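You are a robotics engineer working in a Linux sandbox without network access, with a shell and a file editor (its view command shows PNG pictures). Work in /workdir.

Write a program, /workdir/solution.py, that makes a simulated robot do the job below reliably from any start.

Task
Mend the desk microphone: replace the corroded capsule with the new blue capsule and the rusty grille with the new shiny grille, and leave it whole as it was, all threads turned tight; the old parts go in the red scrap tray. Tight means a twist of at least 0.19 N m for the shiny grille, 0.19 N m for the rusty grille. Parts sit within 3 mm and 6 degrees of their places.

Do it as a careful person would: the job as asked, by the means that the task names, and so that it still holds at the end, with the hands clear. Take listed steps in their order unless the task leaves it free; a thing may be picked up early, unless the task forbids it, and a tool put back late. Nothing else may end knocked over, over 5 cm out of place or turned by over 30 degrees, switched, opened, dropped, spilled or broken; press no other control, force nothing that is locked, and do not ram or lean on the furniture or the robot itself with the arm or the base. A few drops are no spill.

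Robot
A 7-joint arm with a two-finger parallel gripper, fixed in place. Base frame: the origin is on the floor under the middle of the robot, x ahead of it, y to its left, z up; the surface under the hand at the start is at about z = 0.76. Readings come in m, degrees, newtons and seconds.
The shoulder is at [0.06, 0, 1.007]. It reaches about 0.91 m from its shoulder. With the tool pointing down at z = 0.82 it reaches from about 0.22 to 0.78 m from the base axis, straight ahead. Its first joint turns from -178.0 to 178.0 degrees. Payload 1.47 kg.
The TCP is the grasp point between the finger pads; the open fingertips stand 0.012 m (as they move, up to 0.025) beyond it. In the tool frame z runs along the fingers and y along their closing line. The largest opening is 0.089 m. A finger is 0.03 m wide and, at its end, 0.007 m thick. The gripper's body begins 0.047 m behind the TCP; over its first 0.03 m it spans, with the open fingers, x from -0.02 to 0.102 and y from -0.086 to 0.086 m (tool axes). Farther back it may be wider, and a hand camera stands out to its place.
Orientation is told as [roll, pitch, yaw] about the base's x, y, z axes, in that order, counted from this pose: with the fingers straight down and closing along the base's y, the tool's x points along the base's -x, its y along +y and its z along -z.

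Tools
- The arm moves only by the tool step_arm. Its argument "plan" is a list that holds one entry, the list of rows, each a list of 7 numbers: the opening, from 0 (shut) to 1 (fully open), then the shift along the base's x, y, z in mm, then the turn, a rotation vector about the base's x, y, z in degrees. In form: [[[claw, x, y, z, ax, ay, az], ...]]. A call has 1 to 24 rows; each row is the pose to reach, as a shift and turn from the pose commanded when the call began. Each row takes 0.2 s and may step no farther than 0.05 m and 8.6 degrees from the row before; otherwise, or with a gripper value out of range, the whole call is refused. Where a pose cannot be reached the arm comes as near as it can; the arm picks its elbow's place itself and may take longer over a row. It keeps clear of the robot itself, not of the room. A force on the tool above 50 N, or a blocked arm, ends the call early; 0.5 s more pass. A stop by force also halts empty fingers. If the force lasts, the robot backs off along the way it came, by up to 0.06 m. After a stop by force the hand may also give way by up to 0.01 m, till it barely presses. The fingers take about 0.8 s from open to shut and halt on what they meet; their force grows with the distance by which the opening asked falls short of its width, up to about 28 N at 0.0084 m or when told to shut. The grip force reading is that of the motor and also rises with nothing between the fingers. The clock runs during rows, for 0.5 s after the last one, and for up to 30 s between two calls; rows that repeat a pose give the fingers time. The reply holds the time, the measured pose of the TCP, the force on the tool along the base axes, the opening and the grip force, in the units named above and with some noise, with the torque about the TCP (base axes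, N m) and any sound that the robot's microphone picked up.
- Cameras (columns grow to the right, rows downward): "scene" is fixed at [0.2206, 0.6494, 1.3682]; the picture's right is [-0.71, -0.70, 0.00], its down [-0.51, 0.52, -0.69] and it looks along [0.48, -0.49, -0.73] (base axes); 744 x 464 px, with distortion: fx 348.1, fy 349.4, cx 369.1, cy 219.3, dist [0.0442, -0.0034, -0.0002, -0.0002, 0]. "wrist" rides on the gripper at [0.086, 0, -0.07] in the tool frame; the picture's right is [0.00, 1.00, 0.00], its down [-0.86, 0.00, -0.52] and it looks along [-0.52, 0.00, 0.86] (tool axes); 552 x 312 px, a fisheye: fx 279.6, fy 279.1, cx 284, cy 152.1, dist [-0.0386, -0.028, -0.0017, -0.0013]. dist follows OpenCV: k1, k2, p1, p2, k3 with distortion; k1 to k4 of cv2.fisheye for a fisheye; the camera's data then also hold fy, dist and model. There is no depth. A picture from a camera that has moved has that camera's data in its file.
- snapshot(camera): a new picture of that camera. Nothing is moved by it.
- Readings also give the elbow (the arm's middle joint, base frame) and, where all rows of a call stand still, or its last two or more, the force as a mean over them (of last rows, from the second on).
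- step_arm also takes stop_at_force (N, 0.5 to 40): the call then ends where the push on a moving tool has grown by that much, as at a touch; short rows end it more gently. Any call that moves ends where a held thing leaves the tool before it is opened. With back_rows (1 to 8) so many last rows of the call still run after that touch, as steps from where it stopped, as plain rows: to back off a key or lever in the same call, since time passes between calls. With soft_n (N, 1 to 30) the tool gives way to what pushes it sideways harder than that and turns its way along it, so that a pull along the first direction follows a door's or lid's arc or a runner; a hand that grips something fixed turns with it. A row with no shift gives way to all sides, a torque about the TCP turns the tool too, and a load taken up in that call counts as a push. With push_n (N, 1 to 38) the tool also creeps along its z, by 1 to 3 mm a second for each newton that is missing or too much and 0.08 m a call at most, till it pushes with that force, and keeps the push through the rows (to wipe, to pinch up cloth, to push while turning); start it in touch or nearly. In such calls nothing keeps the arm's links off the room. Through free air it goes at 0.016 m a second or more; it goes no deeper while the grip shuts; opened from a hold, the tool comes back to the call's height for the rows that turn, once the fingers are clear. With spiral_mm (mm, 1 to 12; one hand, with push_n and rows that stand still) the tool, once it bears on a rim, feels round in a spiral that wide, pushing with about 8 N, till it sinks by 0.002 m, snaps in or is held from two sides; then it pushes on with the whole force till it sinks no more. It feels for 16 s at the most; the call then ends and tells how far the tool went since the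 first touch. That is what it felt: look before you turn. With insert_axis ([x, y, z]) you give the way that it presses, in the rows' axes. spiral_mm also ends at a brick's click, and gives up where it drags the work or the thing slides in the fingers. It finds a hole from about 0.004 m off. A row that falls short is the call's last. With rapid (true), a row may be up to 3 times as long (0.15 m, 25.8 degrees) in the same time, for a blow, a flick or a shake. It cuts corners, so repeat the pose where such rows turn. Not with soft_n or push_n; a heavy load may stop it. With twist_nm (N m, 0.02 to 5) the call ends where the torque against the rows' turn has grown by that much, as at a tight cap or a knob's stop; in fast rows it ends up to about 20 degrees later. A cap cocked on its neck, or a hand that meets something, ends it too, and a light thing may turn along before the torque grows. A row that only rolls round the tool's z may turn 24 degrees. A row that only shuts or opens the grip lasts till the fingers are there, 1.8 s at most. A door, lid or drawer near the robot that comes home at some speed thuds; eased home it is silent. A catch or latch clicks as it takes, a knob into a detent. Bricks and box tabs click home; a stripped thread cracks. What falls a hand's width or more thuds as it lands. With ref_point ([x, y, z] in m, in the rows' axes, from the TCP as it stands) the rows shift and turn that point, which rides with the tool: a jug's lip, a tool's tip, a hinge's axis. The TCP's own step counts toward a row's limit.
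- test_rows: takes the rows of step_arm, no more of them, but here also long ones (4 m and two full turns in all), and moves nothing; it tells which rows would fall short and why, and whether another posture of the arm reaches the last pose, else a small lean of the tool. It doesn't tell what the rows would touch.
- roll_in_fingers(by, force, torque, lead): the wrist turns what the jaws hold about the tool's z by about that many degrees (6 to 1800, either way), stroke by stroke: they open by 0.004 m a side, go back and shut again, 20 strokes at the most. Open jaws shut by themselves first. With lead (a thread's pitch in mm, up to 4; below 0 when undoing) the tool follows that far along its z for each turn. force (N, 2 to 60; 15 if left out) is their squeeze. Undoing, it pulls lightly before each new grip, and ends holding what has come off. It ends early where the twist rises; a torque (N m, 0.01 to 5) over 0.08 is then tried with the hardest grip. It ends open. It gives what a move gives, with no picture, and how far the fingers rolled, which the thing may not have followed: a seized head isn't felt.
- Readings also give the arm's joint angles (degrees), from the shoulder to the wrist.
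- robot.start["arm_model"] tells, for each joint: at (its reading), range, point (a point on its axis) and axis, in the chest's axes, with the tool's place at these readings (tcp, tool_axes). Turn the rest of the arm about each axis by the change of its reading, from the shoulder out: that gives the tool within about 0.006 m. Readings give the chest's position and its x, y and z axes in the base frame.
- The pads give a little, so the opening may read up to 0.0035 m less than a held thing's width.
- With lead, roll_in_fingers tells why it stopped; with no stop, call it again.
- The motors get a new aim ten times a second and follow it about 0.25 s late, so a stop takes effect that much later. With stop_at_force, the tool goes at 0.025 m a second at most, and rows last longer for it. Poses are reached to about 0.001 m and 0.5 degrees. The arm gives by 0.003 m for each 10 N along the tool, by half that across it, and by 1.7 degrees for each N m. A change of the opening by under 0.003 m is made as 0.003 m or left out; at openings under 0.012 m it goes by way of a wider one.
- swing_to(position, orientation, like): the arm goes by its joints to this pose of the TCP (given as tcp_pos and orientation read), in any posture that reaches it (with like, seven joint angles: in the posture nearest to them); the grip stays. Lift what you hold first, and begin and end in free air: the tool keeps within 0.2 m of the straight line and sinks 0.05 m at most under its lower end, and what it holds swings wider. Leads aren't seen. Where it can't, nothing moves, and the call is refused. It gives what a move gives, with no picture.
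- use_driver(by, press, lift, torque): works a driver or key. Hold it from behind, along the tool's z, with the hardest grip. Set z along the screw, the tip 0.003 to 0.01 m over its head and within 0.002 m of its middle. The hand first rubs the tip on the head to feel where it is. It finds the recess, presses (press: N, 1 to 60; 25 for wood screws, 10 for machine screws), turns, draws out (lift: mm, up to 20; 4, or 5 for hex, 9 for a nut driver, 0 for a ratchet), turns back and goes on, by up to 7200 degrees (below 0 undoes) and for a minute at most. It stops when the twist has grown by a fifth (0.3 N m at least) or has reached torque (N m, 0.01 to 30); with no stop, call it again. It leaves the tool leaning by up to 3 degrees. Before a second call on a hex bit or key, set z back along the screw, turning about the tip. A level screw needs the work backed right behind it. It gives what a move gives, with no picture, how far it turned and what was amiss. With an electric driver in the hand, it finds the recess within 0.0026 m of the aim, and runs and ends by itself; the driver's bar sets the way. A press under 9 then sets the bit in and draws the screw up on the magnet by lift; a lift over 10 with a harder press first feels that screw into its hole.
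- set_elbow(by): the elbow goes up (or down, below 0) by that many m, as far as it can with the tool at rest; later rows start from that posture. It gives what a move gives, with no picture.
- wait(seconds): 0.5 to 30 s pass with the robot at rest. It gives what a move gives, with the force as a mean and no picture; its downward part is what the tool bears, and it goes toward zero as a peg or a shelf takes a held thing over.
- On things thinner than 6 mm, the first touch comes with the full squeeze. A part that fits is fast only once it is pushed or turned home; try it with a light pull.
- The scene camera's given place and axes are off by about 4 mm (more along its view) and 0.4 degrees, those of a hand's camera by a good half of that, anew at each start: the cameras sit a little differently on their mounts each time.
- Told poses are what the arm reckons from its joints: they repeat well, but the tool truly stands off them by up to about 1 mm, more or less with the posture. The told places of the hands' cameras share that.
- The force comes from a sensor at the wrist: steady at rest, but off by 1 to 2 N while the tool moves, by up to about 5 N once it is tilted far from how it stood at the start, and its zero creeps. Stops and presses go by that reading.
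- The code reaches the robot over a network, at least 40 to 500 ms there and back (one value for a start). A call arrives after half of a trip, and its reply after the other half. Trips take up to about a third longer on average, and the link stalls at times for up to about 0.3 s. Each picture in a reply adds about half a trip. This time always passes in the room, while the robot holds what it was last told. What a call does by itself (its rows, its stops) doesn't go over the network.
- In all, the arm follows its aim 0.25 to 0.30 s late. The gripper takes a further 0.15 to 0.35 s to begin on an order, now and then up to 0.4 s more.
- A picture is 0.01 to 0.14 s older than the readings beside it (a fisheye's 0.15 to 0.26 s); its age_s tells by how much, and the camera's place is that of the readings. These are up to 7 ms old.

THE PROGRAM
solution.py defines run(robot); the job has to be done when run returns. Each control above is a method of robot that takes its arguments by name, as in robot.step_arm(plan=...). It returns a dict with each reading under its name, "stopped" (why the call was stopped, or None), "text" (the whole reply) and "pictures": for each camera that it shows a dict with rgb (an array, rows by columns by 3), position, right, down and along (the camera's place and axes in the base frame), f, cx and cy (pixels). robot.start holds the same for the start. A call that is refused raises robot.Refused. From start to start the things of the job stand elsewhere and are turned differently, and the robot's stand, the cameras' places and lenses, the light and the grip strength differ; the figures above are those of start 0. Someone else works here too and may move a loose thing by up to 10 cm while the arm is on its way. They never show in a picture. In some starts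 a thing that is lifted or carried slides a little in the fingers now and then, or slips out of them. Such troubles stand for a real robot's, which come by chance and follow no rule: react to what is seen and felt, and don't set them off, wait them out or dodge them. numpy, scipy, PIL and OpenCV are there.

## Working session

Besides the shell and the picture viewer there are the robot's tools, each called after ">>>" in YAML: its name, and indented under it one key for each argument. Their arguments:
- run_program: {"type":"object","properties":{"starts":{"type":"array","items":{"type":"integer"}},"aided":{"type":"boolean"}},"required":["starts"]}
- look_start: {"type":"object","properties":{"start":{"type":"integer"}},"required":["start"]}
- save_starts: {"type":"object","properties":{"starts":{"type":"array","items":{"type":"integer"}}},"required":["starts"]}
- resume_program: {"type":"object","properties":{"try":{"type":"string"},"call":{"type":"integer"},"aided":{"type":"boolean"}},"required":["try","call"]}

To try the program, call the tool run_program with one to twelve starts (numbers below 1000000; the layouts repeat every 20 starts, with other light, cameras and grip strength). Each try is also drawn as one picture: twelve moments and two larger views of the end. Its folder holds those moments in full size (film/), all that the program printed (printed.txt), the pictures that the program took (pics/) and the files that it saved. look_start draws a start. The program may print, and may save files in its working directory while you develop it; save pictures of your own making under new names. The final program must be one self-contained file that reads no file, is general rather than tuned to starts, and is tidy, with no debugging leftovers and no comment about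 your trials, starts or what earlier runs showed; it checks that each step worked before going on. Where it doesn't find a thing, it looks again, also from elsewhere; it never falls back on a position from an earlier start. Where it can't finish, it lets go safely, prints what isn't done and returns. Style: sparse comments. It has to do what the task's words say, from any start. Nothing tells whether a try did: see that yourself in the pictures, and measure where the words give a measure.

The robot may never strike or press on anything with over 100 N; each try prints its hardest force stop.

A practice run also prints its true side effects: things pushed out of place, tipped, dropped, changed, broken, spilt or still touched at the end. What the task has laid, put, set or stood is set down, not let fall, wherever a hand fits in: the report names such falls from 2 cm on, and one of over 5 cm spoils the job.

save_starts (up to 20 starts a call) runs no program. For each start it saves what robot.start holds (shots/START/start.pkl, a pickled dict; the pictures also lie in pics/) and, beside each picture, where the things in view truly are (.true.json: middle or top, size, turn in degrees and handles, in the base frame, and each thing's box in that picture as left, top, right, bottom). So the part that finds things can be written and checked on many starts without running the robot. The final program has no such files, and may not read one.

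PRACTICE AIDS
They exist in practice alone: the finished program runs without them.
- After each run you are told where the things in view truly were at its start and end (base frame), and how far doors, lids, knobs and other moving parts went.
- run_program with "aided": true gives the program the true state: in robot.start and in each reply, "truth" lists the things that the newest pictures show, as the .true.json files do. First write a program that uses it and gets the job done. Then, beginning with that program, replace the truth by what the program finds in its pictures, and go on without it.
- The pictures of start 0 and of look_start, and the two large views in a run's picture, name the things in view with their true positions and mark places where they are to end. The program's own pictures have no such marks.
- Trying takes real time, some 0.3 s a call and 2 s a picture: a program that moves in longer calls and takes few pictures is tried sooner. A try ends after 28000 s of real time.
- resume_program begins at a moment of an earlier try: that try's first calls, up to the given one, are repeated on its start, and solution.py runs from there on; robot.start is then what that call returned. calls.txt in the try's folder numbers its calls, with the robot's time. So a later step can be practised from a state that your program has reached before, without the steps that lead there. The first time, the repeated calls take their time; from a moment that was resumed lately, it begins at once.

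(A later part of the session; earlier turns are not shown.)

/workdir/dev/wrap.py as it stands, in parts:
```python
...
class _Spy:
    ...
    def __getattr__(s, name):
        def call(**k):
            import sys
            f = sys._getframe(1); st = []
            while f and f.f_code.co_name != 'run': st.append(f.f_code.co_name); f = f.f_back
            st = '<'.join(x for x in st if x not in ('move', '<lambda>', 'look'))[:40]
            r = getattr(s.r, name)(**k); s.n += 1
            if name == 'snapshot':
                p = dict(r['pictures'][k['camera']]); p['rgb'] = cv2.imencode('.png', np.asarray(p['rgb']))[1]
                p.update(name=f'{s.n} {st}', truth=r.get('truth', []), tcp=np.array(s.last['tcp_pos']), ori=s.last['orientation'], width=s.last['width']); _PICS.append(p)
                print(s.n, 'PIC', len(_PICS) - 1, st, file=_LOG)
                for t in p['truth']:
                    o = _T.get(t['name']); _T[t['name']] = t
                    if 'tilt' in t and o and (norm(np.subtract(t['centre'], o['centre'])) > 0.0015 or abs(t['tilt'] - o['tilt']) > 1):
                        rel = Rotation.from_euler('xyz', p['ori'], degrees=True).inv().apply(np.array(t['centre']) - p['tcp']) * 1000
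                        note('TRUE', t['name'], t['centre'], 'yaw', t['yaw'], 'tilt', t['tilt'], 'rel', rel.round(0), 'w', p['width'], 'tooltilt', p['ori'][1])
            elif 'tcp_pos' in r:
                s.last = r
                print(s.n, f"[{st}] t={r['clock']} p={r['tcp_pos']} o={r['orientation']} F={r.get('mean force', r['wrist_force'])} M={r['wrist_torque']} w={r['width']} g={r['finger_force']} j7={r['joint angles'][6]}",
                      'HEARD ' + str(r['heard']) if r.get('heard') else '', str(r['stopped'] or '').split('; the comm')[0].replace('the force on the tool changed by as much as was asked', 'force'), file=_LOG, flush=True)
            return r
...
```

>>> run_program:
  starts: [12,1,15,19]
  aided: true

```text
start 12: the program ran to its end; ended at 508 s after 270 calls; force stops 0; side effects: none; picture: runs/014_start12/film.png
truly, at the start (base frame, m): blue capsule middle [0.278, 0.596, 0.781], turned -45.0 degrees; shiny grille middle [0.344, 0.649, 0.794], turned -45.0 degrees; rusty grille middle [0.447, 0.518, 0.922], turned -45.0 degrees; mic scrap top [0.558, 0.4, 0.769], turned -45.0 degrees; desk microphone middle [0.447, 0.518, 0.833], turned -45.0 degrees
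truly, at the end (base frame, m): shiny grille middle [0.446, 0.518, 0.922], turned 81.0 degrees; corroded capsule middle [0.531, 0.383, 0.784], turned -53.0 degrees; rusty grille middle [0.572, 0.422, 0.798], turned -153.0 degrees; mic scrap top [0.558, 0.4, 0.769], turned -45.0 degrees; desk microphone middle [0.446, 0.518, 0.833], turned -46.0 degrees; microphone job tray middle [0.431, 0.502, 0.767], turned -45.0 degrees; red scrap tray middle [0.558, 0.4, 0.777], turned -45.0 degrees; flat screwdriver middle [0.576, 0.697, 0.775], turned 50.0 degrees; pliers middle [0.634, 0.624, 0.768], turned 35.0 degrees; insulating tape middle [0.664, 0.524, 0.769], turned -45.0 degrees; cross screwdriver middle [0.53, 0.729, 0.775], turned 39.0 degrees; block battery middle [0.722, 0.438, 0.768], turned -35.0 degrees; insulating tape middle [0.728, 0.573, 0.769], turned -45.0 degrees
The microphone is mended.

start 1: the program ran to its end; ended at 531 s after 260 calls; force stops 0; side effects: none; picture: runs/014_start1/film.png
truly, at the start (base frame, m): blue capsule middle [0.243, 0.349, 0.781], turned -45.0 degrees; shiny grille middle [0.309, 0.401, 0.794], turned -45.0 degrees; rusty grille middle [0.412, 0.27, 0.922], turned -45.0 degrees; mic scrap top [0.523, 0.153, 0.769], turned -45.0 degrees
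truly, at the end (base frame, m): shiny grille middle [0.412, 0.271, 0.922], turned 73.0 degrees; corroded capsule middle [0.496, 0.136, 0.784], turned -37.0 degrees; rusty grille middle [0.536, 0.176, 0.798], turned -142.0 degrees; mic scrap top [0.523, 0.153, 0.769], turned -45.0 degrees; desk microphone middle [0.412, 0.271, 0.833], turned -46.0 degrees; microphone job tray middle [0.396, 0.255, 0.767], turned -45.0 degrees; red scrap tray middle [0.523, 0.153, 0.777], turned -45.0 degrees; flat screwdriver middle [0.541, 0.449, 0.775], turned 50.0 degrees; pliers middle [0.599, 0.376, 0.768], turned 35.0 degrees; cross screwdriver middle [0.495, 0.481, 0.775], turned 39.0 degrees; insulating tape middle [0.629, 0.276, 0.769], turned -45.0 degrees; insulating tape middle [0.693, 0.325, 0.769], turned -45.0 degrees; block battery middle [0.687, 0.19, 0.768], turned -35.0 degrees
The microphone is mended.

start 15: the program ran to its end; ended at 527 s after 271 calls; force stops 0; side effects: none; picture: runs/014_start15/film.png
truly, at the start (base frame, m): blue capsule middle [0.278, 0.455, 0.781], turned -45.0 degrees; shiny grille middle [0.344, 0.507, 0.794], turned -45.0 degrees; rusty grille middle [0.447, 0.376, 0.922], turned -45.0 degrees; mic scrap top [0.559, 0.259, 0.769], turned -45.0 degrees
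truly, at the end (base frame, m): shiny grille middle [0.446, 0.376, 0.922], turned 78.0 degrees; corroded capsule middle [0.531, 0.24, 0.784], turned -44.0 degrees; rusty grille middle [0.571, 0.281, 0.798], turned -144.0 degrees; mic scrap top [0.558, 0.259, 0.769], turned -45.0 degrees; desk microphone middle [0.446, 0.376, 0.833], turned -46.0 degrees; microphone job tray middle [0.431, 0.361, 0.767], turned -45.0 degrees; red scrap tray middle [0.558, 0.259, 0.777], turned -45.0 degrees; flat screwdriver middle [0.576, 0.555, 0.775], turned 50.0 degrees; pliers middle [0.634, 0.482, 0.768], turned 35.0 degrees; cross screwdriver middle [0.53, 0.587, 0.775], turned 39.0 degrees; insulating tape middle [0.665, 0.382, 0.769], turned -45.0 degrees; insulating tape middle [0.728, 0.432, 0.769], turned -45.0 degrees; block battery middle [0.722, 0.296, 0.768], turned -35.0 degrees
The microphone is mended.

start 19: the program ran to its end; ended at 512 s after 277 calls; force stops 0; side effects: none; picture: runs/014_start19/film.png
truly, at the start (base frame, m): blue capsule middle [0.207, 0.455, 0.781], turned -45.0 degrees; shiny grille middle [0.274, 0.507, 0.794], turned -45.0 degrees; rusty grille middle [0.376, 0.376, 0.922], turned -45.0 degrees; mic scrap top [0.488, 0.259, 0.769], turned -45.0 degrees; desk microphone middle [0.376, 0.376, 0.833], turned -45.0 degrees; microphone job tray middle [0.361, 0.361, 0.767], turned -45.0 degrees; steel cup middle [0.198, 0.778, 0.785], turned -45.0 degrees; steel parts dish middle [0.318, 0.7, 0.781], turned -45.0 degrees
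truly, at the end (base frame, m): shiny grille middle [0.376, 0.376, 0.922], turned 77.0 degrees; corroded capsule middle [0.461, 0.242, 0.784], turned -50.0 degrees; rusty grille middle [0.501, 0.28, 0.798], turned -150.0 degrees; mic scrap top [0.488, 0.259, 0.769], turned -45.0 degrees; desk microphone middle [0.376, 0.376, 0.833], turned -46.0 degrees; microphone job tray middle [0.36, 0.36, 0.767], turned -45.0 degrees; red scrap tray middle [0.488, 0.259, 0.777], turned -45.0 degrees; flat screwdriver middle [0.506, 0.555, 0.775], turned 50.0 degrees; pliers middle [0.564, 0.482, 0.768], turned 35.0 degrees; cross screwdriver middle [0.46, 0.587, 0.775], turned 39.0 degrees; insulating tape middle [0.594, 0.382, 0.769], turned -45.0 degrees; block battery middle [0.652, 0.296, 0.768], turned -35.0 degrees; insulating tape middle [0.658, 0.431, 0.769], turned -45.0 degrees
The microphone is mended.
```

```bash
cd /workdir; grep -E "#|HEARD" runs/014_start1/log.txt | grep -v -E "# loose|# mic|peek" | cut -c1-170; echo; grep -h "# loose" runs/014_start*/log.txt | awk '{print $3,$4,$NF}' | sort | awk '{k=$1" "$2; a[k]=a[k]" "sprintf("%.2f",$3)} END{for(k in a) print k,a[k]}'; grep -h -E "landed|crown|snap" runs/014_start*/log.txt | cut -c1-170
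```

```text
   # STEP find the microphone
   # TRUE insulating tape [0.693, 0.325, 0.769] yaw -45.0 tilt 0 rel [-129.0, 116.0, -389.0] w 0.0888 tooltilt 20.0
   # TRUE insulating tape [0.629, 0.276, 0.769] yaw -45.0 tilt 0 rel [-178.0, 132.0, -271.0] w 0.0888 tooltilt 0.0
   # TRUE insulating tape [0.693, 0.325, 0.769] yaw -45.0 tilt 0 rel [-258.0, 133.0, -271.0] w 0.0888 tooltilt 0.0
   # TRUE block battery [0.743, 0.218, 0.768] yaw -65.0 tilt 0 rel [-232.0, 248.0, -272.0] w 0.0888 tooltilt 0.0
   # TRUE insulating tape [0.629, 0.276, 0.769] yaw -45.0 tilt 0 rel [202.0, 90.0, -216.0] w 0.0888 tooltilt 0.0
   # TRUE block battery [0.687, 0.19, 0.768] yaw -35.0 tilt 0 rel [288.0, 33.0, -217.0] w 0.0888 tooltilt 0.0
   # TRUE insulating tape [0.693, 0.325, 0.769] yaw -45.0 tilt 0 rel [242.0, 160.0, -215.0] w 0.0888 tooltilt 0.0
   # TRUE block battery [0.743, 0.218, 0.768] yaw -65.0 tilt 0 rel [329.0, 80.0, -217.0] w 0.0888 tooltilt 0.0
   # TRUE insulating tape [0.629, 0.276, 0.769] yaw -45.0 tilt 0 rel [-178.0, 132.0, -215.0] w 0.0888 tooltilt -0.1
   # TRUE block battery [0.687, 0.19, 0.768] yaw -35.0 tilt 0 rel [-171.0, 235.0, -216.0] w 0.0888 tooltilt -0.1
   # TRUE insulating tape [0.693, 0.325, 0.769] yaw -45.0 tilt 0 rel [-259.0, 133.0, -215.0] w 0.0888 tooltilt -0.1
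   # TRUE block battery [0.743, 0.218, 0.768] yaw -65.0 tilt 0 rel [-233.0, 248.0, -216.0] w 0.0888 tooltilt -0.1
   # TRUE insulating tape [0.629, 0.276, 0.769] yaw -45.0 tilt 0 rel [-24.0, -219.0, -216.0] w 0.0888 tooltilt -0.1
   # TRUE block battery [0.687, 0.19, 0.768] yaw -35.0 tilt 0 rel [-117.0, -265.0, -217.0] w 0.0888 tooltilt -0.1
   # TRUE insulating tape [0.693, 0.325, 0.769] yaw -45.0 tilt 0 rel [16.0, -289.0, -217.0] w 0.0888 tooltilt -0.1
   # TRUE block battery [0.743, 0.218, 0.768] yaw -65.0 tilt 0 rel [-97.0, -325.0, -217.0] w 0.0888 tooltilt -0.1
   # calibrate [0.4113, 0.2705, 0.765] [0.8175, -0.9451, -1.9666, 1.4983, 1.663, -1.1604] 0.7515
   # calibrate [0.4113, 0.2705, 0.7649] [0.7796, -0.9908, -1.8926, 1.4851, 1.4296, -0.9853] 0.754
   # STEP scrap the rusty grille
   # TRUE insulating tape [0.629, 0.276, 0.769] yaw -45.0 tilt 0 rel [-176.0, 128.0, -231.0] w 0.0696 tooltilt -0.1
   # TRUE block battery [0.687, 0.19, 0.768] yaw -35.0 tilt 0 rel [-169.0, 232.0, -232.0] w 0.0696 tooltilt -0.1
   # TRUE insulating tape [0.693, 0.325, 0.769] yaw -45.0 tilt 0 rel [-256.0, 129.0, -230.0] w 0.0696 tooltilt -0.1
   # TRUE block battery [0.743, 0.218, 0.768] yaw -65.0 tilt 0 rel [-231.0, 244.0, -231.0] w 0.0696 tooltilt -0.1
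   # TRUE rusty grille [0.411, 0.27, 0.999] yaw -149.0 tilt 0 rel [1.0, 0.0, -1.0] w 0.054 tooltilt 0.1
   # TRUE insulating tape [0.629, 0.276, 0.769] yaw -45.0 tilt 0 rel [-175.0, 129.0, -231.0] w 0.054 tooltilt 0.1
   # TRUE block battery [0.687, 0.19, 0.768] yaw -35.0 tilt 0 rel [-168.0, 233.0, -232.0] w 0.054 tooltilt 0.1
   # TRUE insulating tape [0.693, 0.325, 0.769] yaw -45.0 tilt 0 rel [-255.0, 130.0, -231.0] w 0.054 tooltilt 0.1
   # TRUE block battery [0.743, 0.218, 0.768] yaw -65.0 tilt 0 rel [-229.0, 245.0, -232.0] w 0.054 tooltilt 0.1
   # scrap [0.5241, 0.1527, 0.7689] 45.0 -135.0 [0.5368, 0.1754, 0.7689]
   # TRUE rusty grille [0.537, 0.175, 1.0] yaw -141.0 tilt 0 rel [0.0, 0.0, 0.0] w 0.054 tooltilt 0.1
   # TRUE insulating tape [0.629, 0.276, 0.769] yaw -45.0 tilt 0 rel [-136.0, -7.0, -231.0] w 0.054 tooltilt 0.1
   # TRUE block battery [0.687, 0.19, 0.768] yaw -35.0 tilt 0 rel [-116.0, 95.0, -232.0] w 0.054 tooltilt 0.1
   # TRUE block battery [0.743, 0.218, 0.768] yaw -65.0 tilt 0 rel [-175.0, 115.0, -232.0] w 0.054 tooltilt 0.1
   # TRUE insulating tape [0.693, 0.325, 0.769] yaw -45.0 tilt 0 rel [-216.0, 4.0, -231.0] w 0.054 tooltilt 0.1
   # scrap [0.5236, 0.1532, 0.7689] 45.0 -135.0 [0.5363, 0.1759, 0.7689]
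   # TRUE rusty grille [0.536, 0.176, 0.833] yaw -141.0 tilt 1 rel [0.0, -0.0, 0.0] w 0.054 tooltilt -0.3
   # TRUE insulating tape [0.629, 0.276, 0.769] yaw -45.0 tilt 0 rel [-137.0, -5.0, -63.0] w 0.054 tooltilt -0.3
   # TRUE block battery [0.687, 0.19, 0.768] yaw -35.0 tilt 0 rel [-117.0, 97.0, -64.0] w 0.054 tooltilt -0.3
   # TRUE block battery [0.743, 0.218, 0.768] yaw -65.0 tilt 0 rel [-176.0, 117.0, -64.0] w 0.054 tooltilt -0.3
   # TRUE insulating tape [0.693, 0.325, 0.769] yaw -45.0 tilt 0 rel [-217.0, 6.0, -63.0] w 0.054 tooltilt -0.3
   # TRUE rusty grille [0.536, 0.176, 0.798] yaw -142.0 tilt 0 rel [0.0, -1.0, -80.0] w 0.0656 tooltilt -0.1
   # TRUE insulating tape [0.629, 0.276, 0.769] yaw -45.0 tilt 0 rel [-136.0, -5.0, -109.0] w 0.0656 tooltilt -0.1
   # TRUE block battery [0.687, 0.19, 0.768] yaw -35.0 tilt 0 rel [-116.0, 96.0, -110.0] w 0.0656 tooltilt -0.1
   # TRUE block battery [0.743, 0.218, 0.768] yaw -65.0 tilt 0 rel [-176.0, 116.0, -110.0] w 0.0656 tooltilt -0.1
   # TRUE insulating tape [0.693, 0.325, 0.769] yaw -45.0 tilt 0 rel [-216.0, 5.0, -109.0] w 0.0656 tooltilt -0.1
   # TRUE insulating tape [0.629, 0.276, 0.769] yaw -45.0 tilt 0 rel [-176.0, 129.0, -231.0] w 0.0656 tooltilt 0.0
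   # TRUE block battery [0.687, 0.19, 0.768] yaw -35.0 tilt 0 rel [-169.0, 232.0, -233.0] w 0.0656 tooltilt 0.0
   # TRUE insulating tape [0.693, 0.325, 0.769] yaw -45.0 tilt 0 rel [-256.0, 130.0, -231.0] w 0.0656 tooltilt 0.0
   # TRUE block battery [0.743, 0.218, 0.768] yaw -65.0 tilt 0 rel [-230.0, 245.0, -233.0] w 0.0656 tooltilt 0.0
   # STEP lift the pop filter off
   # TRUE insulating tape [0.629, 0.276, 0.769] yaw -45.0 tilt 0 rel [-177.0, 127.0, -231.0] w 0.0696 tooltilt 0.0
   # TRUE block battery [0.687, 0.19, 0.768] yaw -35.0 tilt 0 rel [-171.0, 231.0, -233.0] w 0.0696 tooltilt 0.0
   # TRUE insulating tape [0.693, 0.325, 0.769] yaw -45.0 tilt 0 rel [-257.0, 127.0, -231.0] w 0.0696 tooltilt 0.0
   # TRUE block battery [0.743, 0.218, 0.768] yaw -65.0 tilt 0 rel [-232.0, 243.0, -233.0] w 0.0696 tooltilt 0.0
   # TRUE insulating tape [0.629, 0.276, 0.769] yaw -45.0 tilt 0 rel [-176.0, 128.0, -163.0] w 0.0356 tooltilt 0.0
   # TRUE block battery [0.687, 0.19, 0.768] yaw -35.0 tilt 0 rel [-170.0, 231.0, -164.0] w 0.0356 tooltilt 0.0
   # TRUE insulating tape [0.693, 0.325, 0.769] yaw -45.0 tilt 0 rel [-257.0, 128.0, -163.0] w 0.0356 tooltilt 0.0
   # TRUE block battery [0.743, 0.218, 0.768] yaw -65.0 tilt 0 rel [-232.0, 243.0, -164.0] w 0.0356 tooltilt 0.0
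   # TRUE pop filter [0.414, 0.273, 1.078] yaw -45.0 tilt 20 rel [0.0, 1.0, -13.0] w 0.0356 tooltilt 20.1
   # TRUE insulating tape [0.629, 0.276, 0.769] yaw -45.0 tilt 0 rel [-55.0, 129.0, -362.0] w 0.0356 tooltilt 20.1
   # TRUE insulating tape [0.693, 0.325, 0.769] yaw -45.0 tilt 0 rel [-131.0, 129.0, -390.0] w 0.0356 tooltilt 20.1
   # TRUE block battery [0.687, 0.19, 0.768] yaw -35.0 tilt 0 rel [-49.0, 233.0, -361.0] w 0.0356 tooltilt 20.1
   # park [0.3069, 0.3388, 0.7649]
   # TRUE pop filter [0.307, 0.339, 0.986] yaw -28.0 tilt 0 rel [-0.0, 0.0, -14.0] w 0.0356 tooltilt -0.1
   # TRUE insulating tape [0.629, 0.276, 0.769] yaw -45.0 tilt 0 rel [-141.0, 296.0, -231.0] w 0.0356 tooltilt -0.1
   # TRUE pop filter [0.307, 0.339, 0.815] yaw -28.0 tilt 0 rel [-0.0, 0.0, -13.0] w 0.0356 tooltilt -0.1
   # TRUE insulating tape [0.693, 0.325, 0.769] yaw -45.0 tilt 0 rel [-218.0, 319.0, -59.0] w 0.0356 tooltilt -0.1
   # TRUE pop filter [0.307, 0.339, 0.781] yaw -28.0 tilt 0 rel [0.0, -1.0, -93.0] w 0.048 tooltilt 0.0
   # TRUE insulating tape [0.629, 0.276, 0.769] yaw -45.0 tilt 0 rel [-141.0, 296.0, -105.0] w 0.048 tooltilt 0.0
   # TRUE insulating tape [0.693, 0.325, 0.769] yaw -45.0 tilt 0 rel [-256.0, 130.0, -231.0] w 0.048 tooltilt 0.0
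   # STEP scrap the corroded capsule
   # TRUE insulating tape [0.629, 0.276, 0.769] yaw -45.0 tilt 0 rel [-176.0, 130.0, -231.0] w 0.07 tooltilt 0.0
   # TRUE insulating tape [0.693, 0.325, 0.769] yaw -45.0 tilt 0 rel [-256.0, 131.0, -231.0] w 0.07 tooltilt 0.0
   # TRUE insulating tape [0.629, 0.276, 0.769] yaw -45.0 tilt 0 rel [-176.0, 128.0, -162.0] w 0.0236 tooltilt 0.1
   # TRUE insulating tape [0.693, 0.325, 0.769] yaw -45.0 tilt 0 rel [-257.0, 129.0, -162.0] w 0.0236 tooltilt 0.1
110 [pull_off<remove] t=231.1 p=[0.411, 0.2703, 0.9352] o=[0.0, 0.1, -142.3] F=[0.21, 0.0, -1.34] M=[0.05, 0.04, -0.01] w=0.0236 g=27.9 j7=-1.0 HEARD pop 
   # TRUE corroded capsule [0.411, 0.271, 0.978] yaw -45.0 tilt 2 rel [-1.0, 0.0, -22.0] w 0.0236 tooltilt 0.1
   # TRUE insulating tape [0.629, 0.276, 0.769] yaw -45.0 tilt 0 rel [-176.0, 129.0, -231.0] w 0.0236 tooltilt 0.1
   # TRUE insulating tape [0.693, 0.325, 0.769] yaw -45.0 tilt 0 rel [-257.0, 129.0, -231.0] w 0.0236 tooltilt 0.1
   # scrap [0.5236, 0.1531, 0.7689] 45.0 -135.0 [0.4967, 0.1361, 0.7689]
   # TRUE corroded capsule [0.497, 0.136, 0.979] yaw -37.0 tilt 2 rel [-0.0, 1.0, -21.0] w 0.0236 tooltilt 0.2
   # TRUE insulating tape [0.629, 0.276, 0.769] yaw -45.0 tilt 0 rel [-192.0, -4.0, -231.0] w 0.0236 tooltilt 0.2
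   # TRUE block battery [0.743, 0.218, 0.768] yaw -65.0 tilt 0 rel [-232.0, 118.0, -232.0] w 0.0236 tooltilt 0.2
   # TRUE insulating tape [0.693, 0.325, 0.769] yaw -45.0 tilt 0 rel [-272.0, 7.0, -232.0] w 0.0236 tooltilt 0.2
   # scrap [0.5231, 0.1526, 0.7689] 45.0 -135.0 [0.4962, 0.1356, 0.7689]
   # TRUE corroded capsule [0.496, 0.136, 0.819] yaw -37.0 tilt 2 rel [-0.0, -0.0, -21.0] w 0.0236 tooltilt 0.2
   # TRUE insulating tape [0.629, 0.276, 0.769] yaw -45.0 tilt 0 rel [-193.0, -5.0, -72.0] w 0.0236 tooltilt 0.2
   # TRUE block battery [0.687, 0.19, 0.768] yaw -35.0 tilt 0 rel [-173.0, 97.0, -72.0] w 0.0236 tooltilt 0.2
   # TRUE insulating tape [0.693, 0.325, 0.769] yaw -45.0 tilt 0 rel [-273.0, 6.0, -72.0] w 0.0236 tooltilt 0.2
   # TRUE corroded capsule [0.496, 0.136, 0.784] yaw -37.0 tilt 0 rel [-0.0, -1.0, -101.0] w 0.0356 tooltilt 0.0
   # TRUE insulating tape [0.629, 0.276, 0.769] yaw -45.0 tilt 0 rel [-193.0, -6.0, -116.0] w 0.0356 tooltilt 0.0
   # TRUE block battery [0.743, 0.218, 0.768] yaw -65.0 tilt 0 rel [-233.0, 116.0, -118.0] w 0.0356 tooltilt 0.0
   # TRUE insulating tape [0.693, 0.325, 0.769] yaw -45.0 tilt 0 rel [-273.0, 5.0, -116.0] w 0.0356 tooltilt 0.0
   # TRUE insulating tape [0.629, 0.276, 0.769] yaw -45.0 tilt 0 rel [-175.0, 130.0, -231.0] w 0.0356 tooltilt 0.2
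   # TRUE insulating tape [0.693, 0.325, 0.769] yaw -45.0 tilt 0 rel [-255.0, 130.0, -232.0] w 0.0356 tooltilt 0.2
   # TRUE block battery [0.687, 0.19, 0.768] yaw -35.0 tilt 0 rel [-168.0, 233.0, -232.0] w 0.0356 tooltilt 0.2
   # STEP press the blue capsule in
   # TRUE insulating tape [0.629, 0.276, 0.769] yaw -45.0 tilt 0 rel [-57.0, 130.0, -362.0] w 0.0888 tooltilt 19.8
   # TRUE insulating tape [0.693, 0.325, 0.769] yaw -45.0 tilt 0 rel [-132.0, 130.0, -389.0] w 0.0888 tooltilt 19.8
   # TRUE insulating tape [0.629, 0.276, 0.769] yaw -45.0 tilt 0 rel [-288.0, 270.0, -91.0] w 0.0696 tooltilt -0.1
   # fetch blue capsule [0.2419, 0.3485, 0.7649] 1.0
   # TRUE blue capsule [0.412, 0.271, 0.98] yaw -40.0 tilt 0 rel [-1.0, 0.0, -20.0] w 0.0236 tooltilt 0.0
   # TRUE insulating tape [0.693, 0.325, 0.769] yaw -45.0 tilt 0 rel [-256.0, 129.0, -231.0] w 0.0236 tooltilt 0.0
   # landed blue capsule [0.0001, -0.0002, 0.0003]
153 [press_in<install] t=300.8 p=[0.4107, 0.27, 0.9288] o=[0.1, 1.2, -142.4] F=[-0.74, -0.77, 25.37] M=[0.02, 0.1, 0.0] w=0.0236 g=27.8 j7=-1.2 HEARD snap 
   # TRUE blue capsule [0.411, 0.27, 0.909] yaw -40.0 tilt 0 rel [0.0, 1.0, -91.0] w 0.0704 tooltilt 0.0
   # TRUE insulating tape [0.629, 0.276, 0.769] yaw -45.0 tilt 0 rel [-176.0, 130.0, -231.0] w 0.0704 tooltilt 0.0
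   # TRUE insulating tape [0.693, 0.325, 0.769] yaw -45.0 tilt 0 rel [-257.0, 130.0, -231.0] w 0.0704 tooltilt 0.0
   # STEP put the pop filter back
   # TRUE insulating tape [0.629, 0.276, 0.769] yaw -45.0 tilt 0 rel [-56.0, 129.0, -362.0] w 0.0884 tooltilt 19.9
   # TRUE insulating tape [0.693, 0.325, 0.769] yaw -45.0 tilt 0 rel [-131.0, 130.0, -389.0] w 0.0884 tooltilt 19.9
   # TRUE insulating tape [0.629, 0.276, 0.769] yaw -45.0 tilt 0 rel [-57.0, 322.0, -85.0] w 0.0704 tooltilt 0.1
   # TRUE insulating tape [0.693, 0.325, 0.769] yaw -45.0 tilt 0 rel [-125.0, 365.0, -86.0] w 0.0704 tooltilt 0.1
   # fetch pop filter [0.3072, 0.3388, 0.7649] 1.0
   # TRUE insulating tape [0.629, 0.276, 0.769] yaw -45.0 tilt 0 rel [-58.0, 323.0, -24.0] w 0.0356 tooltilt -0.1
   # TRUE insulating tape [0.693, 0.325, 0.769] yaw -45.0 tilt 0 rel [-126.0, 365.0, -24.0] w 0.0356 tooltilt -0.1
   # TRUE pop filter [0.411, 0.271, 0.987] yaw -60.0 tilt 0 rel [-0.0, -0.0, -13.0] w 0.0356 tooltilt 0.2
   # TRUE insulating tape [0.629, 0.276, 0.769] yaw -45.0 tilt 0 rel [-175.0, 129.0, -232.0] w 0.0356 tooltilt 0.2
   # TRUE insulating tape [0.693, 0.325, 0.769] yaw -45.0 tilt 0 rel [-256.0, 129.0, -232.0] w 0.0356 tooltilt 0.2
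   # landed pop filter [0.0, -0.0003, -0.0005]
   # TRUE pop filter [0.411, 0.27, 0.918] yaw -60.0 tilt 0 rel [0.0, 1.0, -82.0] w 0.07 tooltilt 0.1
   # TRUE insulating tape [0.629, 0.276, 0.769] yaw -45.0 tilt 0 rel [-175.0, 129.0, -231.0] w 0.07 tooltilt 0.1
   # TRUE insulating tape [0.693, 0.325, 0.769] yaw -45.0 tilt 0 rel [-256.0, 130.0, -231.0] w 0.07 tooltilt 0.1
   # STEP screw the shiny grille tight
   # TRUE insulating tape [0.629, 0.276, 0.769] yaw -45.0 tilt 0 rel [-54.0, 130.0, -362.0] w 0.0888 tooltilt 20.2
   # TRUE insulating tape [0.693, 0.325, 0.769] yaw -45.0 tilt 0 rel [-129.0, 130.0, -390.0] w 0.0888 tooltilt 20.2
   # TRUE insulating tape [0.629, 0.276, 0.769] yaw -45.0 tilt 0 rel [-56.0, 344.0, -86.0] w 0.07 tooltilt 0.1
   # fetch shiny grille [0.3086, 0.4012, 0.7649] 0.9196
   # TRUE shiny grille [0.412, 0.27, 1.0] yaw -66.0 tilt 0 rel [0.0, 1.0, 0.0] w 0.0528 tooltilt -0.1
   # TRUE insulating tape [0.693, 0.325, 0.769] yaw -45.0 tilt 0 rel [-257.0, 128.0, -230.0] w 0.0528 tooltilt -0.1
   # landed shiny grille [-0.0004, -0.0004, 0.0029]
   # TRUE shiny grille [0.412, 0.271, 0.922] yaw 73.0 tilt 0 rel [-1.0, 0.0, -78.0] w 0.07 tooltilt -0.1
   # TRUE insulating tape [0.629, 0.276, 0.769] yaw -45.0 tilt 0 rel [-176.0, 128.0, -231.0] w 0.07 tooltilt -0.1
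   # TRUE insulating tape [0.693, 0.325, 0.769] yaw -45.0 tilt 0 rel [-257.0, 128.0, -231.0] w 0.07 tooltilt -0.1
   # TRUE block battery [0.743, 0.218, 0.768] yaw -65.0 tilt 0 rel [-232.0, 244.0, -232.0] w 0.07 tooltilt -0.1
   # crown -0.0002
   # TRUE insulating tape [0.629, 0.276, 0.769] yaw -45.0 tilt 0 rel [-57.0, 131.0, -360.0] w 0.0 tooltilt 19.7
   # TRUE insulating tape [0.693, 0.325, 0.769] yaw -45.0 tilt 0 rel [-133.0, 131.0, -388.0] w 0.0 tooltilt 19.7
   # TRUE block battery [0.687, 0.19, 0.768] yaw -35.0 tilt 0 rel [-51.0, 234.0, -359.0] w 0.0 tooltilt 19.7

blue capsule  0.48 0.49 0.50 0.52 0.52 0.53 0.54 0.56 0.84 0.85 0.87 0.89 0.90 0.90
shiny grille  0.93 0.94 0.94 0.95 0.95 0.95 0.96 0.96 0.97 0.98 0.98 0.99 0.99 0.99
rusty grille  0.04 0.05 0.10 0.19 0.19 0.20 0.20 0.20 0.20 0.21 0.22 0.22 0.23 0.23
pop filter  0.00 0.00 0.00 0.00 0.82 0.82 0.82 0.82 0.83 0.83 0.83 0.84 0.87 0.88
corroded capsule  0.00 0.00 0.00 0.00 0.00 0.00 0.00 0.00 0.00 0.00 0.00 0.01 0.01 0.01
   # landed blue capsule [0.0001, -0.0002, 0.0003]
153 [press_in<install] t=300.8 p=[0.4107, 0.27, 0.9288] o=[0.1, 1.2, -142.4] F=[-0.74, -0.77, 25.37] M=[0.02, 0.1, 0.0] w=0.0236 g=27.8 j7=-1.2 HEARD snap 
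   # landed pop filter [0.0, -0.0003, -0.0005]
   # landed shiny grille [-0.0004, -0.0004, 0.0029]
   # crown -0.0002
   # landed blue capsule [0.0004, -0.0002, 0.0035]
158 [press_in<install] t=284.8 p=[0.4454, 0.5164, 0.9287] o=[0.0, 2.1, -127.0] F=[1.1, -0.81, 27.64] M=[-0.03, 0.08, -0.02] w=0.0239 g=27.7 j7=3.0 HEARD snap 
   # landed pop filter [0.0, -0.0001, 0.0006]
   # landed shiny grille [0.0006, 0.0, 0.0036]
   # crown -0.0
   # landed blue capsule [0.0002, 0.0002, 0.0005]
163 [press_in<install] t=302.6 p=[0.4457, 0.3754, 0.9294] o=[0.0, 1.6, -135.9] F=[-0.65, 0.18, 28.15] M=[-0.16, -0.06, 0.0] w=0.024 g=27.9 j7=0.6 HEARD snap 
   # landed pop filter [0.0006, 0.0005, 0.0003]
   # landed shiny grille [0.0, 0.0, 0.0037]
   # crown -0.0001
   # landed blue capsule [0.0006, -0.0002, 0.0037]
165 [press_in<install] t=294.2 p=[0.3746, 0.375, 0.9289] o=[0.4, 1.1, -130.2] F=[-0.25, 0.1, 19.62] M=[0.05, 0.08, 0.02] w=0.0236 g=27.3 j7=3.1 HEARD snap 
   # landed pop filter [0.0002, 0.0001, -0.0003]
   # landed shiny grille [0.0007, 0.0001, 0.0033]
   # crown -0.0
```

View /workdir/runs/014_start1/film.png

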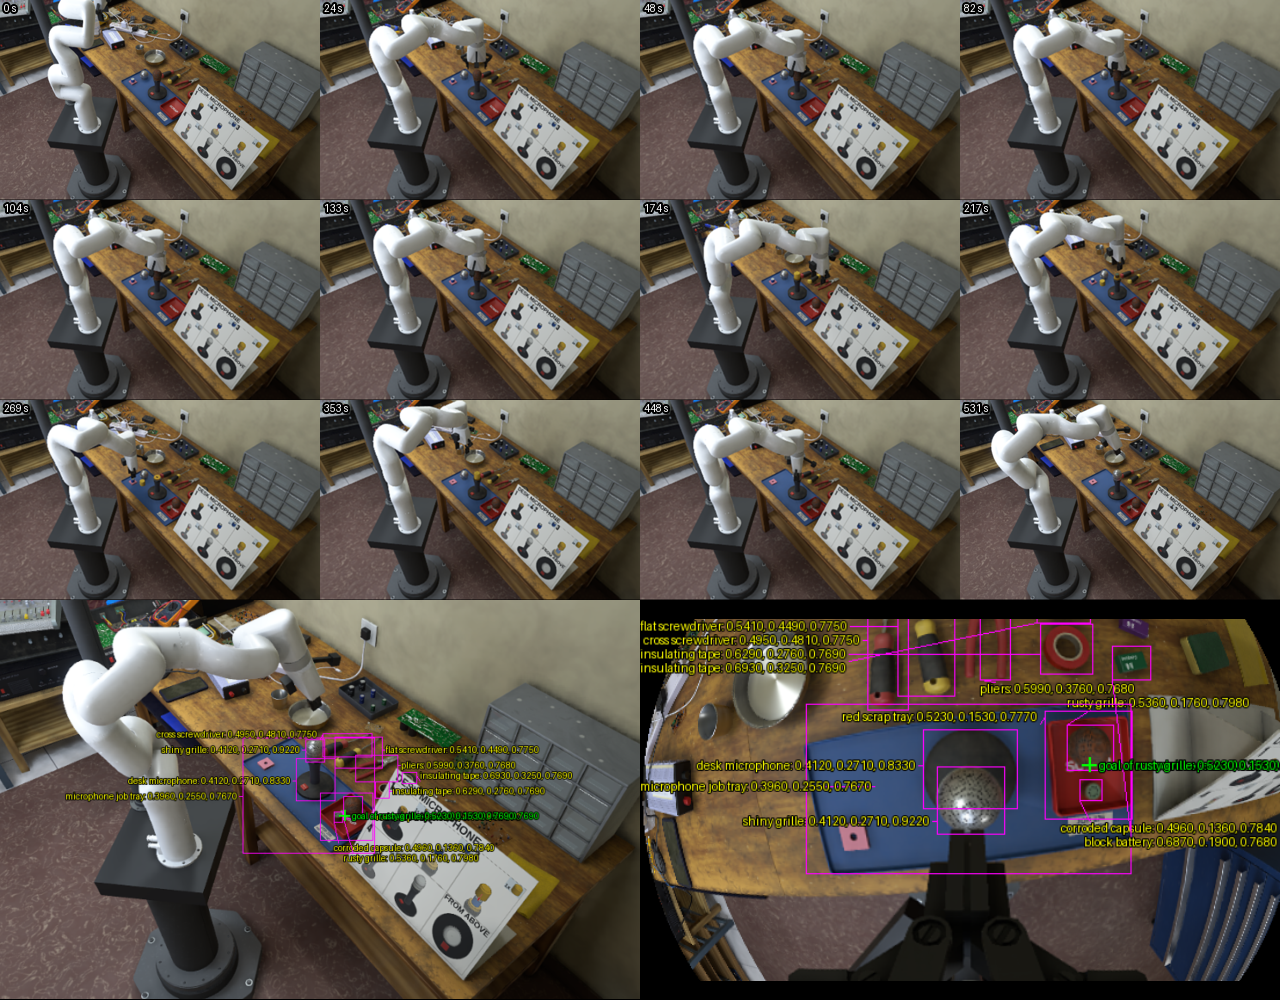

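```bash
cd /workdir && sed -i "s/if 'tilt' in t and o and (/if 'tilt' in t and o and any(k in t['name'] for k in ('grille', 'capsule', 'filter', 'micro', 'scrap')) and (/" dev/wrap.py; for s in 19 12; do grep -B3 -A7 "landed blue" runs/014_start$s/log.txt | cut -d' ' -f1,4- | cut -c1-150; grep -E "fetch blue|TRUE blue" runs/014_start$s/log.txt; done;  grep "screw_on" runs/014_start12/log.txt | tail -22 | sed -E 's/.*o=\[.*, (.*)\] F=.*M=\[.*, (.*)\] w.*/\1:\2/' | tr '\n' ' '; grep "unscrew" runs/014_start12/log.txt | grep -v "go<" | cut -d' ' -f2- | cut -c1-175
```

```text
154 p=[0.3753, 0.3758, 0.9601] o=[-0.3, -0.1, -130.2] F=[0.17, -0.28, -0.19] M=[0.07, -0.02, 0.0] w=0.0236 g=27.8 j7=1.9  
155 p=[0.3753, 0.3758, 0.9602] o=[-0.3, -0.1, -130.2] F=[-0.07, -0.49, -0.11] M=[0.04, -0.02, 0.01] w=0.0236 g=27.8 j7=1.9  
156 p=[0.3754, 0.3756, 0.9337] o=[-0.3, -0.1, -130.2] F=[-0.1, -0.4, 0.4] M=[0.04, -0.02, 0.0] w=0.0236 g=28.3 j7=2.6  stopped in row 13: force
 # landed blue capsule [0.0006, -0.0002, 0.0037]
157 p=[0.3746, 0.3747, 0.932] o=[0.4, 0.1, -130.2] F=[0.17, 0.04, 0.35] M=[0.04, -0.07, 0.01] w=0.0236 g=27.8 j7=3.2  
158 p=[0.3746, 0.3748, 0.9301] o=[0.4, 0.1, -130.2] F=[-0.17, -0.33, 0.89] M=[0.06, -0.04, 0.01] w=0.0236 g=27.6 j7=3.3  
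159 p=[0.3744, 0.3749, 0.93] o=[0.4, 0.3, -130.3] F=[0.45, -0.18, 3.36] M=[0.06, -0.04, 0.01] w=0.0236 g=27.7 j7=3.3  
160 p=[0.3746, 0.3747, 0.93] o=[0.4, 0.4, -130.2] F=[-0.63, -0.2, 6.42] M=[0.05, -0.02, 0.0] w=0.0236 g=27.9 j7=3.2  
161 p=[0.3746, 0.3747, 0.9299] o=[0.4, 0.6, -130.2] F=[-0.3, -0.29, 9.17] M=[0.05, -0.01, 0.01] w=0.0236 g=27.8 j7=3.2  
162 p=[0.3744, 0.3746, 0.9299] o=[0.5, 0.8, -130.2] F=[0.3, -0.2, 11.8] M=[0.05, -0.02, 0.01] w=0.0236 g=28.0 j7=3.2  
163 p=[0.3746, 0.3746, 0.9298] o=[0.4, 0.9, -130.2] F=[-0.71, -0.01, 14.84] M=[0.07, -0.01, 0.01] w=0.0236 g=28.1 j7=3.1  
   # fetch blue capsule [0.2067, 0.4539, 0.765] 1.0
   # TRUE blue capsule [0.376, 0.376, 0.98] yaw -53.0 tilt 0 rel [-1.0, -0.0, -20.0] w 0.0236 tooltilt -0.1
   # TRUE blue capsule [0.376, 0.376, 0.909] yaw -53.0 tilt 0 rel [-1.0, 1.0, -91.0] w 0.0704 tooltilt 0.0
141 p=[0.446, 0.5178, 0.9597] o=[0.0, -0.4, -126.9] F=[0.6, 0.0, -0.21] M=[0.03, 0.06, -0.01] w=0.0239 g=27.1 j7=2.6  
142 p=[0.446, 0.5178, 0.9598] o=[0.0, -0.4, -126.9] F=[0.5, -0.2, 0.2] M=[0.04, 0.06, -0.01] w=0.0239 g=28.4 j7=2.6  
143 p=[0.4465, 0.5176, 0.9336] o=[0.0, -0.4, -126.9] F=[0.1, -0.8, 0.2] M=[0.08, 0.05, -0.01] w=0.0239 g=27.9 j7=2.7  stopped in row 14: force
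 # landed blue capsule [0.0004, -0.0002, 0.0035]
144 p=[0.4456, 0.5175, 0.932] o=[0.0, 0.3, -126.9] F=[0.3, -0.13, 0.05] M=[-0.01, 0.05, 0.0] w=0.0239 g=28.2 j7=2.8  
145 p=[0.4454, 0.5169, 0.9302] o=[0.0, 0.3, -126.9] F=[0.84, 0.28, 0.45] M=[-0.05, 0.04, 0.0] w=0.0239 g=28.2 j7=2.8  
146 p=[0.4453, 0.5163, 0.9301] o=[0.0, 0.5, -127.0] F=[1.94, 1.88, 2.51] M=[-0.02, -0.01, 0.0] w=0.0239 g=28.0 j7=2.9  
147 p=[0.4453, 0.5165, 0.9301] o=[0.0, 0.5, -127.0] F=[1.32, 0.49, 5.22] M=[-0.04, 0.04, 0.0] w=0.0239 g=28.2 j7=2.9  
148 p=[0.4453, 0.5164, 0.9301] o=[0.0, 0.7, -127.0] F=[1.1, 0.93, 7.39] M=[-0.01, 0.06, -0.01] w=0.0239 g=28.2 j7=2.9  
149 p=[0.4453, 0.5165, 0.93] o=[0.0, 0.8, -127.0] F=[0.44, 0.11, 9.89] M=[-0.02, 0.06, 0.0] w=0.0239 g=27.5 j7=2.9  
150 p=[0.4451, 0.5163, 0.93] o=[0.0, 1.0, -127.0] F=[1.43, 1.19, 11.93] M=[-0.06, 0.06, 0.0] w=0.0239 g=28.3 j7=2.9  
   # fetch blue capsule [0.2772, 0.5956, 0.7651] 0.9889
   # TRUE blue capsule [0.447, 0.518, 0.98] yaw -32.0 tilt 0 rel [-1.0, 0.0, -20.0] w 0.0239 tooltilt -0.4
   # TRUE blue capsule [0.446, 0.518, 0.909] yaw -32.0 tilt 0 rel [-1.0, -0.0, -91.0] w 0.0697 tooltilt -0.3
13.3:-0.02 -163.5:0.0 153.5:-0.16 151.3:0.16 148.2:0.21 147.3:0.19 146.2:0.24 145.4:0.23 144.3:0.24 143.3:0.24 142.6:0.27 141.5:0.27 140.5:0.29 139.5:0.29 138.4:0.3 137.4:0.32 136.5:0.34 135.5:0.31 134.6:0.33 133.6:0.29 132.3:0.32 131.5:0.42 [grasp<unscrew<remove] t=47.7 p=[0.4464, 0.518, 0.9226] o=[0.2, 0.1, 93.5] F=[0.36, -0.24, 0.57] M=[0.02, 0.07, -0.01] w=0.0697 g=0.1 j7=129.8  
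[grip<close_on<grasp<unscrew<remove] t=49.5 p=[0.4464, 0.5179, 0.9228] o=[0.2, 0.1, 93.5] F=[0.5, -0.13, 0.46] M=[-0.01, 0.08, -0.02] w=0.0531 g=27.8 j7=129.8  
[unscrew<remove] t=50.7 p=[0.4464, 0.5179, 0.9228] o=[0.2, 0.1, 95.6] F=[-0.11, 0.44, 0.4] M=[0.01, 0.04, -0.35] w=0.0531 g=28.0 j7=127.8  
[unscrew<remove] t=56.2 p=[0.4466, 0.5174, 0.9235] o=[0.2, 0.2, -84.1] F=[0.3, 0.2, 0.0] M=[0.02, 0.05, -0.03] w=0.0531 g=27.8 j7=-41.7  
[unscrew<remove] t=59.8 p=[0.4469, 0.5177, 0.9238] o=[0.2, 0.2, 13.3] F=[0.39, -0.67, -0.04] M=[0.11, 0.03, -0.03] w=0.0531 g=27.3 j7=-133.1  
[feel<unscrew<remove] t=61.0 p=[0.4469, 0.5177, 0.9238] o=[0.2, 0.2, 13.3] F=[0.1, -1.1, -1.8] M=[0.09, 0.07, -0.01] w=0.0531 g=27.5 j7=-133.0  stopped in row 4: force
[grip<close_on<stroke_back<unscrew<remove] t=74.9 p=[0.4466, 0.518, 0.9228] o=[-0.2, -0.1, 93.2] F=[0.48, 0.05, 0.21] M=[0.01, 0.04, -0.01] w=0.0541 g=27.6 j7=131.4  
[unscrew<remove] t=76.2 p=[0.4466, 0.518, 0.9228] o=[-0.2, -0.2, 96.2] F=[0.27, 0.22, 0.43] M=[0.01, 0.11, -0.05] w=0.0541 g=27.8 j7=128.6  
[unscrew<remove] t=81.6 p=[0.4465, 0.5175, 0.9236] o=[-0.2, -0.2, -84.2] F=[2.6, 1.0, 0.3] M=[0.02, 0.08, -0.02] w=0.0541 g=27.5 j7=-40.5  
[unscrew<remove] t=85.2 p=[0.4464, 0.5177, 0.9239] o=[-0.2, -0.2, 13.4] F=[2.97, 1.61, 0.25] M=[-0.02, 0.09, -0.05] w=0.0541 g=27.5 j7=-132.5  
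[feel<unscrew<remove] t=86.5 p=[0.4464, 0.5177, 0.9239] o=[-0.2, -0.2, 13.4] F=[1.0, 0.2, -0.2] M=[0.0, 0.07, 0.02] w=0.0541 g=27.3 j7=-132.4  stopped in row 4: force
[grip<close_on<stroke_back<unscrew<remove] t=100.4 p=[0.4465, 0.5176, 0.9237] o=[-0.2, 0.1, 93.3] F=[0.61, -0.18, 0.51] M=[0.05, 0.05, -0.01] w=0.0545 g=27.8 j7=131.7  
[unscrew<remove] t=101.6 p=[0.4465, 0.5176, 0.9237] o=[-0.2, 0.1, 96.0] F=[0.5, -0.14, 0.45] M=[-0.03, 0.01, -0.03] w=0.0545 g=28.1 j7=129.3  
[unscrew<remove] t=107.0 p=[0.4465, 0.5175, 0.9242] o=[-0.2, 0.1, -84.1] F=[0.5, -0.6, 0.3] M=[0.0, 0.08, -0.02] w=0.0545 g=27.7 j7=-40.5  
[unscrew<remove] t=110.6 p=[0.4462, 0.5177, 0.9246] o=[-0.2, 0.1, 13.1] F=[-0.13, 0.07, 0.56] M=[0.03, 0.04, -0.01] w=0.0545 g=27.4 j7=-132.2  
[feel<unscrew<remove] t=111.9 p=[0.4462, 0.5177, 0.9246] o=[-0.2, 0.1, 13.1] F=[-0.3, -0.3, 0.4] M=[-0.01, 0.02, 0.0] w=0.0545 g=28.0 j7=-132.2  stopped in row 4: force
[grip<close_on<stroke_back<unscrew<remove] t=125.8 p=[0.4462, 0.5178, 0.9249] o=[0.0, 0.0, 93.4] F=[0.43, 0.02, 0.45] M=[0.02, 0.04, -0.02] w=0.0531 g=28.2 j7=131.6  
[unscrew<remove] t=127.1 p=[0.4462, 0.5178, 0.9249] o=[0.0, 0.0, 96.2] F=[0.54, -0.23, 0.39] M=[-0.01, 0.03, -0.04] w=0.0531 g=27.6 j7=129.0  
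[unscrew<remove] t=132.5 p=[0.4465, 0.5176, 0.9254] o=[0.0, 0.0, -84.1] F=[0.6, -0.3, 0.6] M=[-0.02, 0.04, -0.02] w=0.0531 g=27.3 j7=-40.3  
[unscrew<remove] t=136.1 p=[0.4464, 0.5177, 0.9256] o=[0.0, -0.1, 13.3] F=[0.55, -0.25, 0.92] M=[0.03, 0.11, -0.01] w=0.0531 g=27.5 j7=-132.4  
[feel<unscrew<remove] t=137.9 p=[0.4462, 0.5174, 0.9333] o=[0.0, -0.1, 13.3] F=[-0.06, -0.3, 0.27] M=[0.05, -0.01, -0.02] w=0.0531 g=27.8 j7=-132.4  
```

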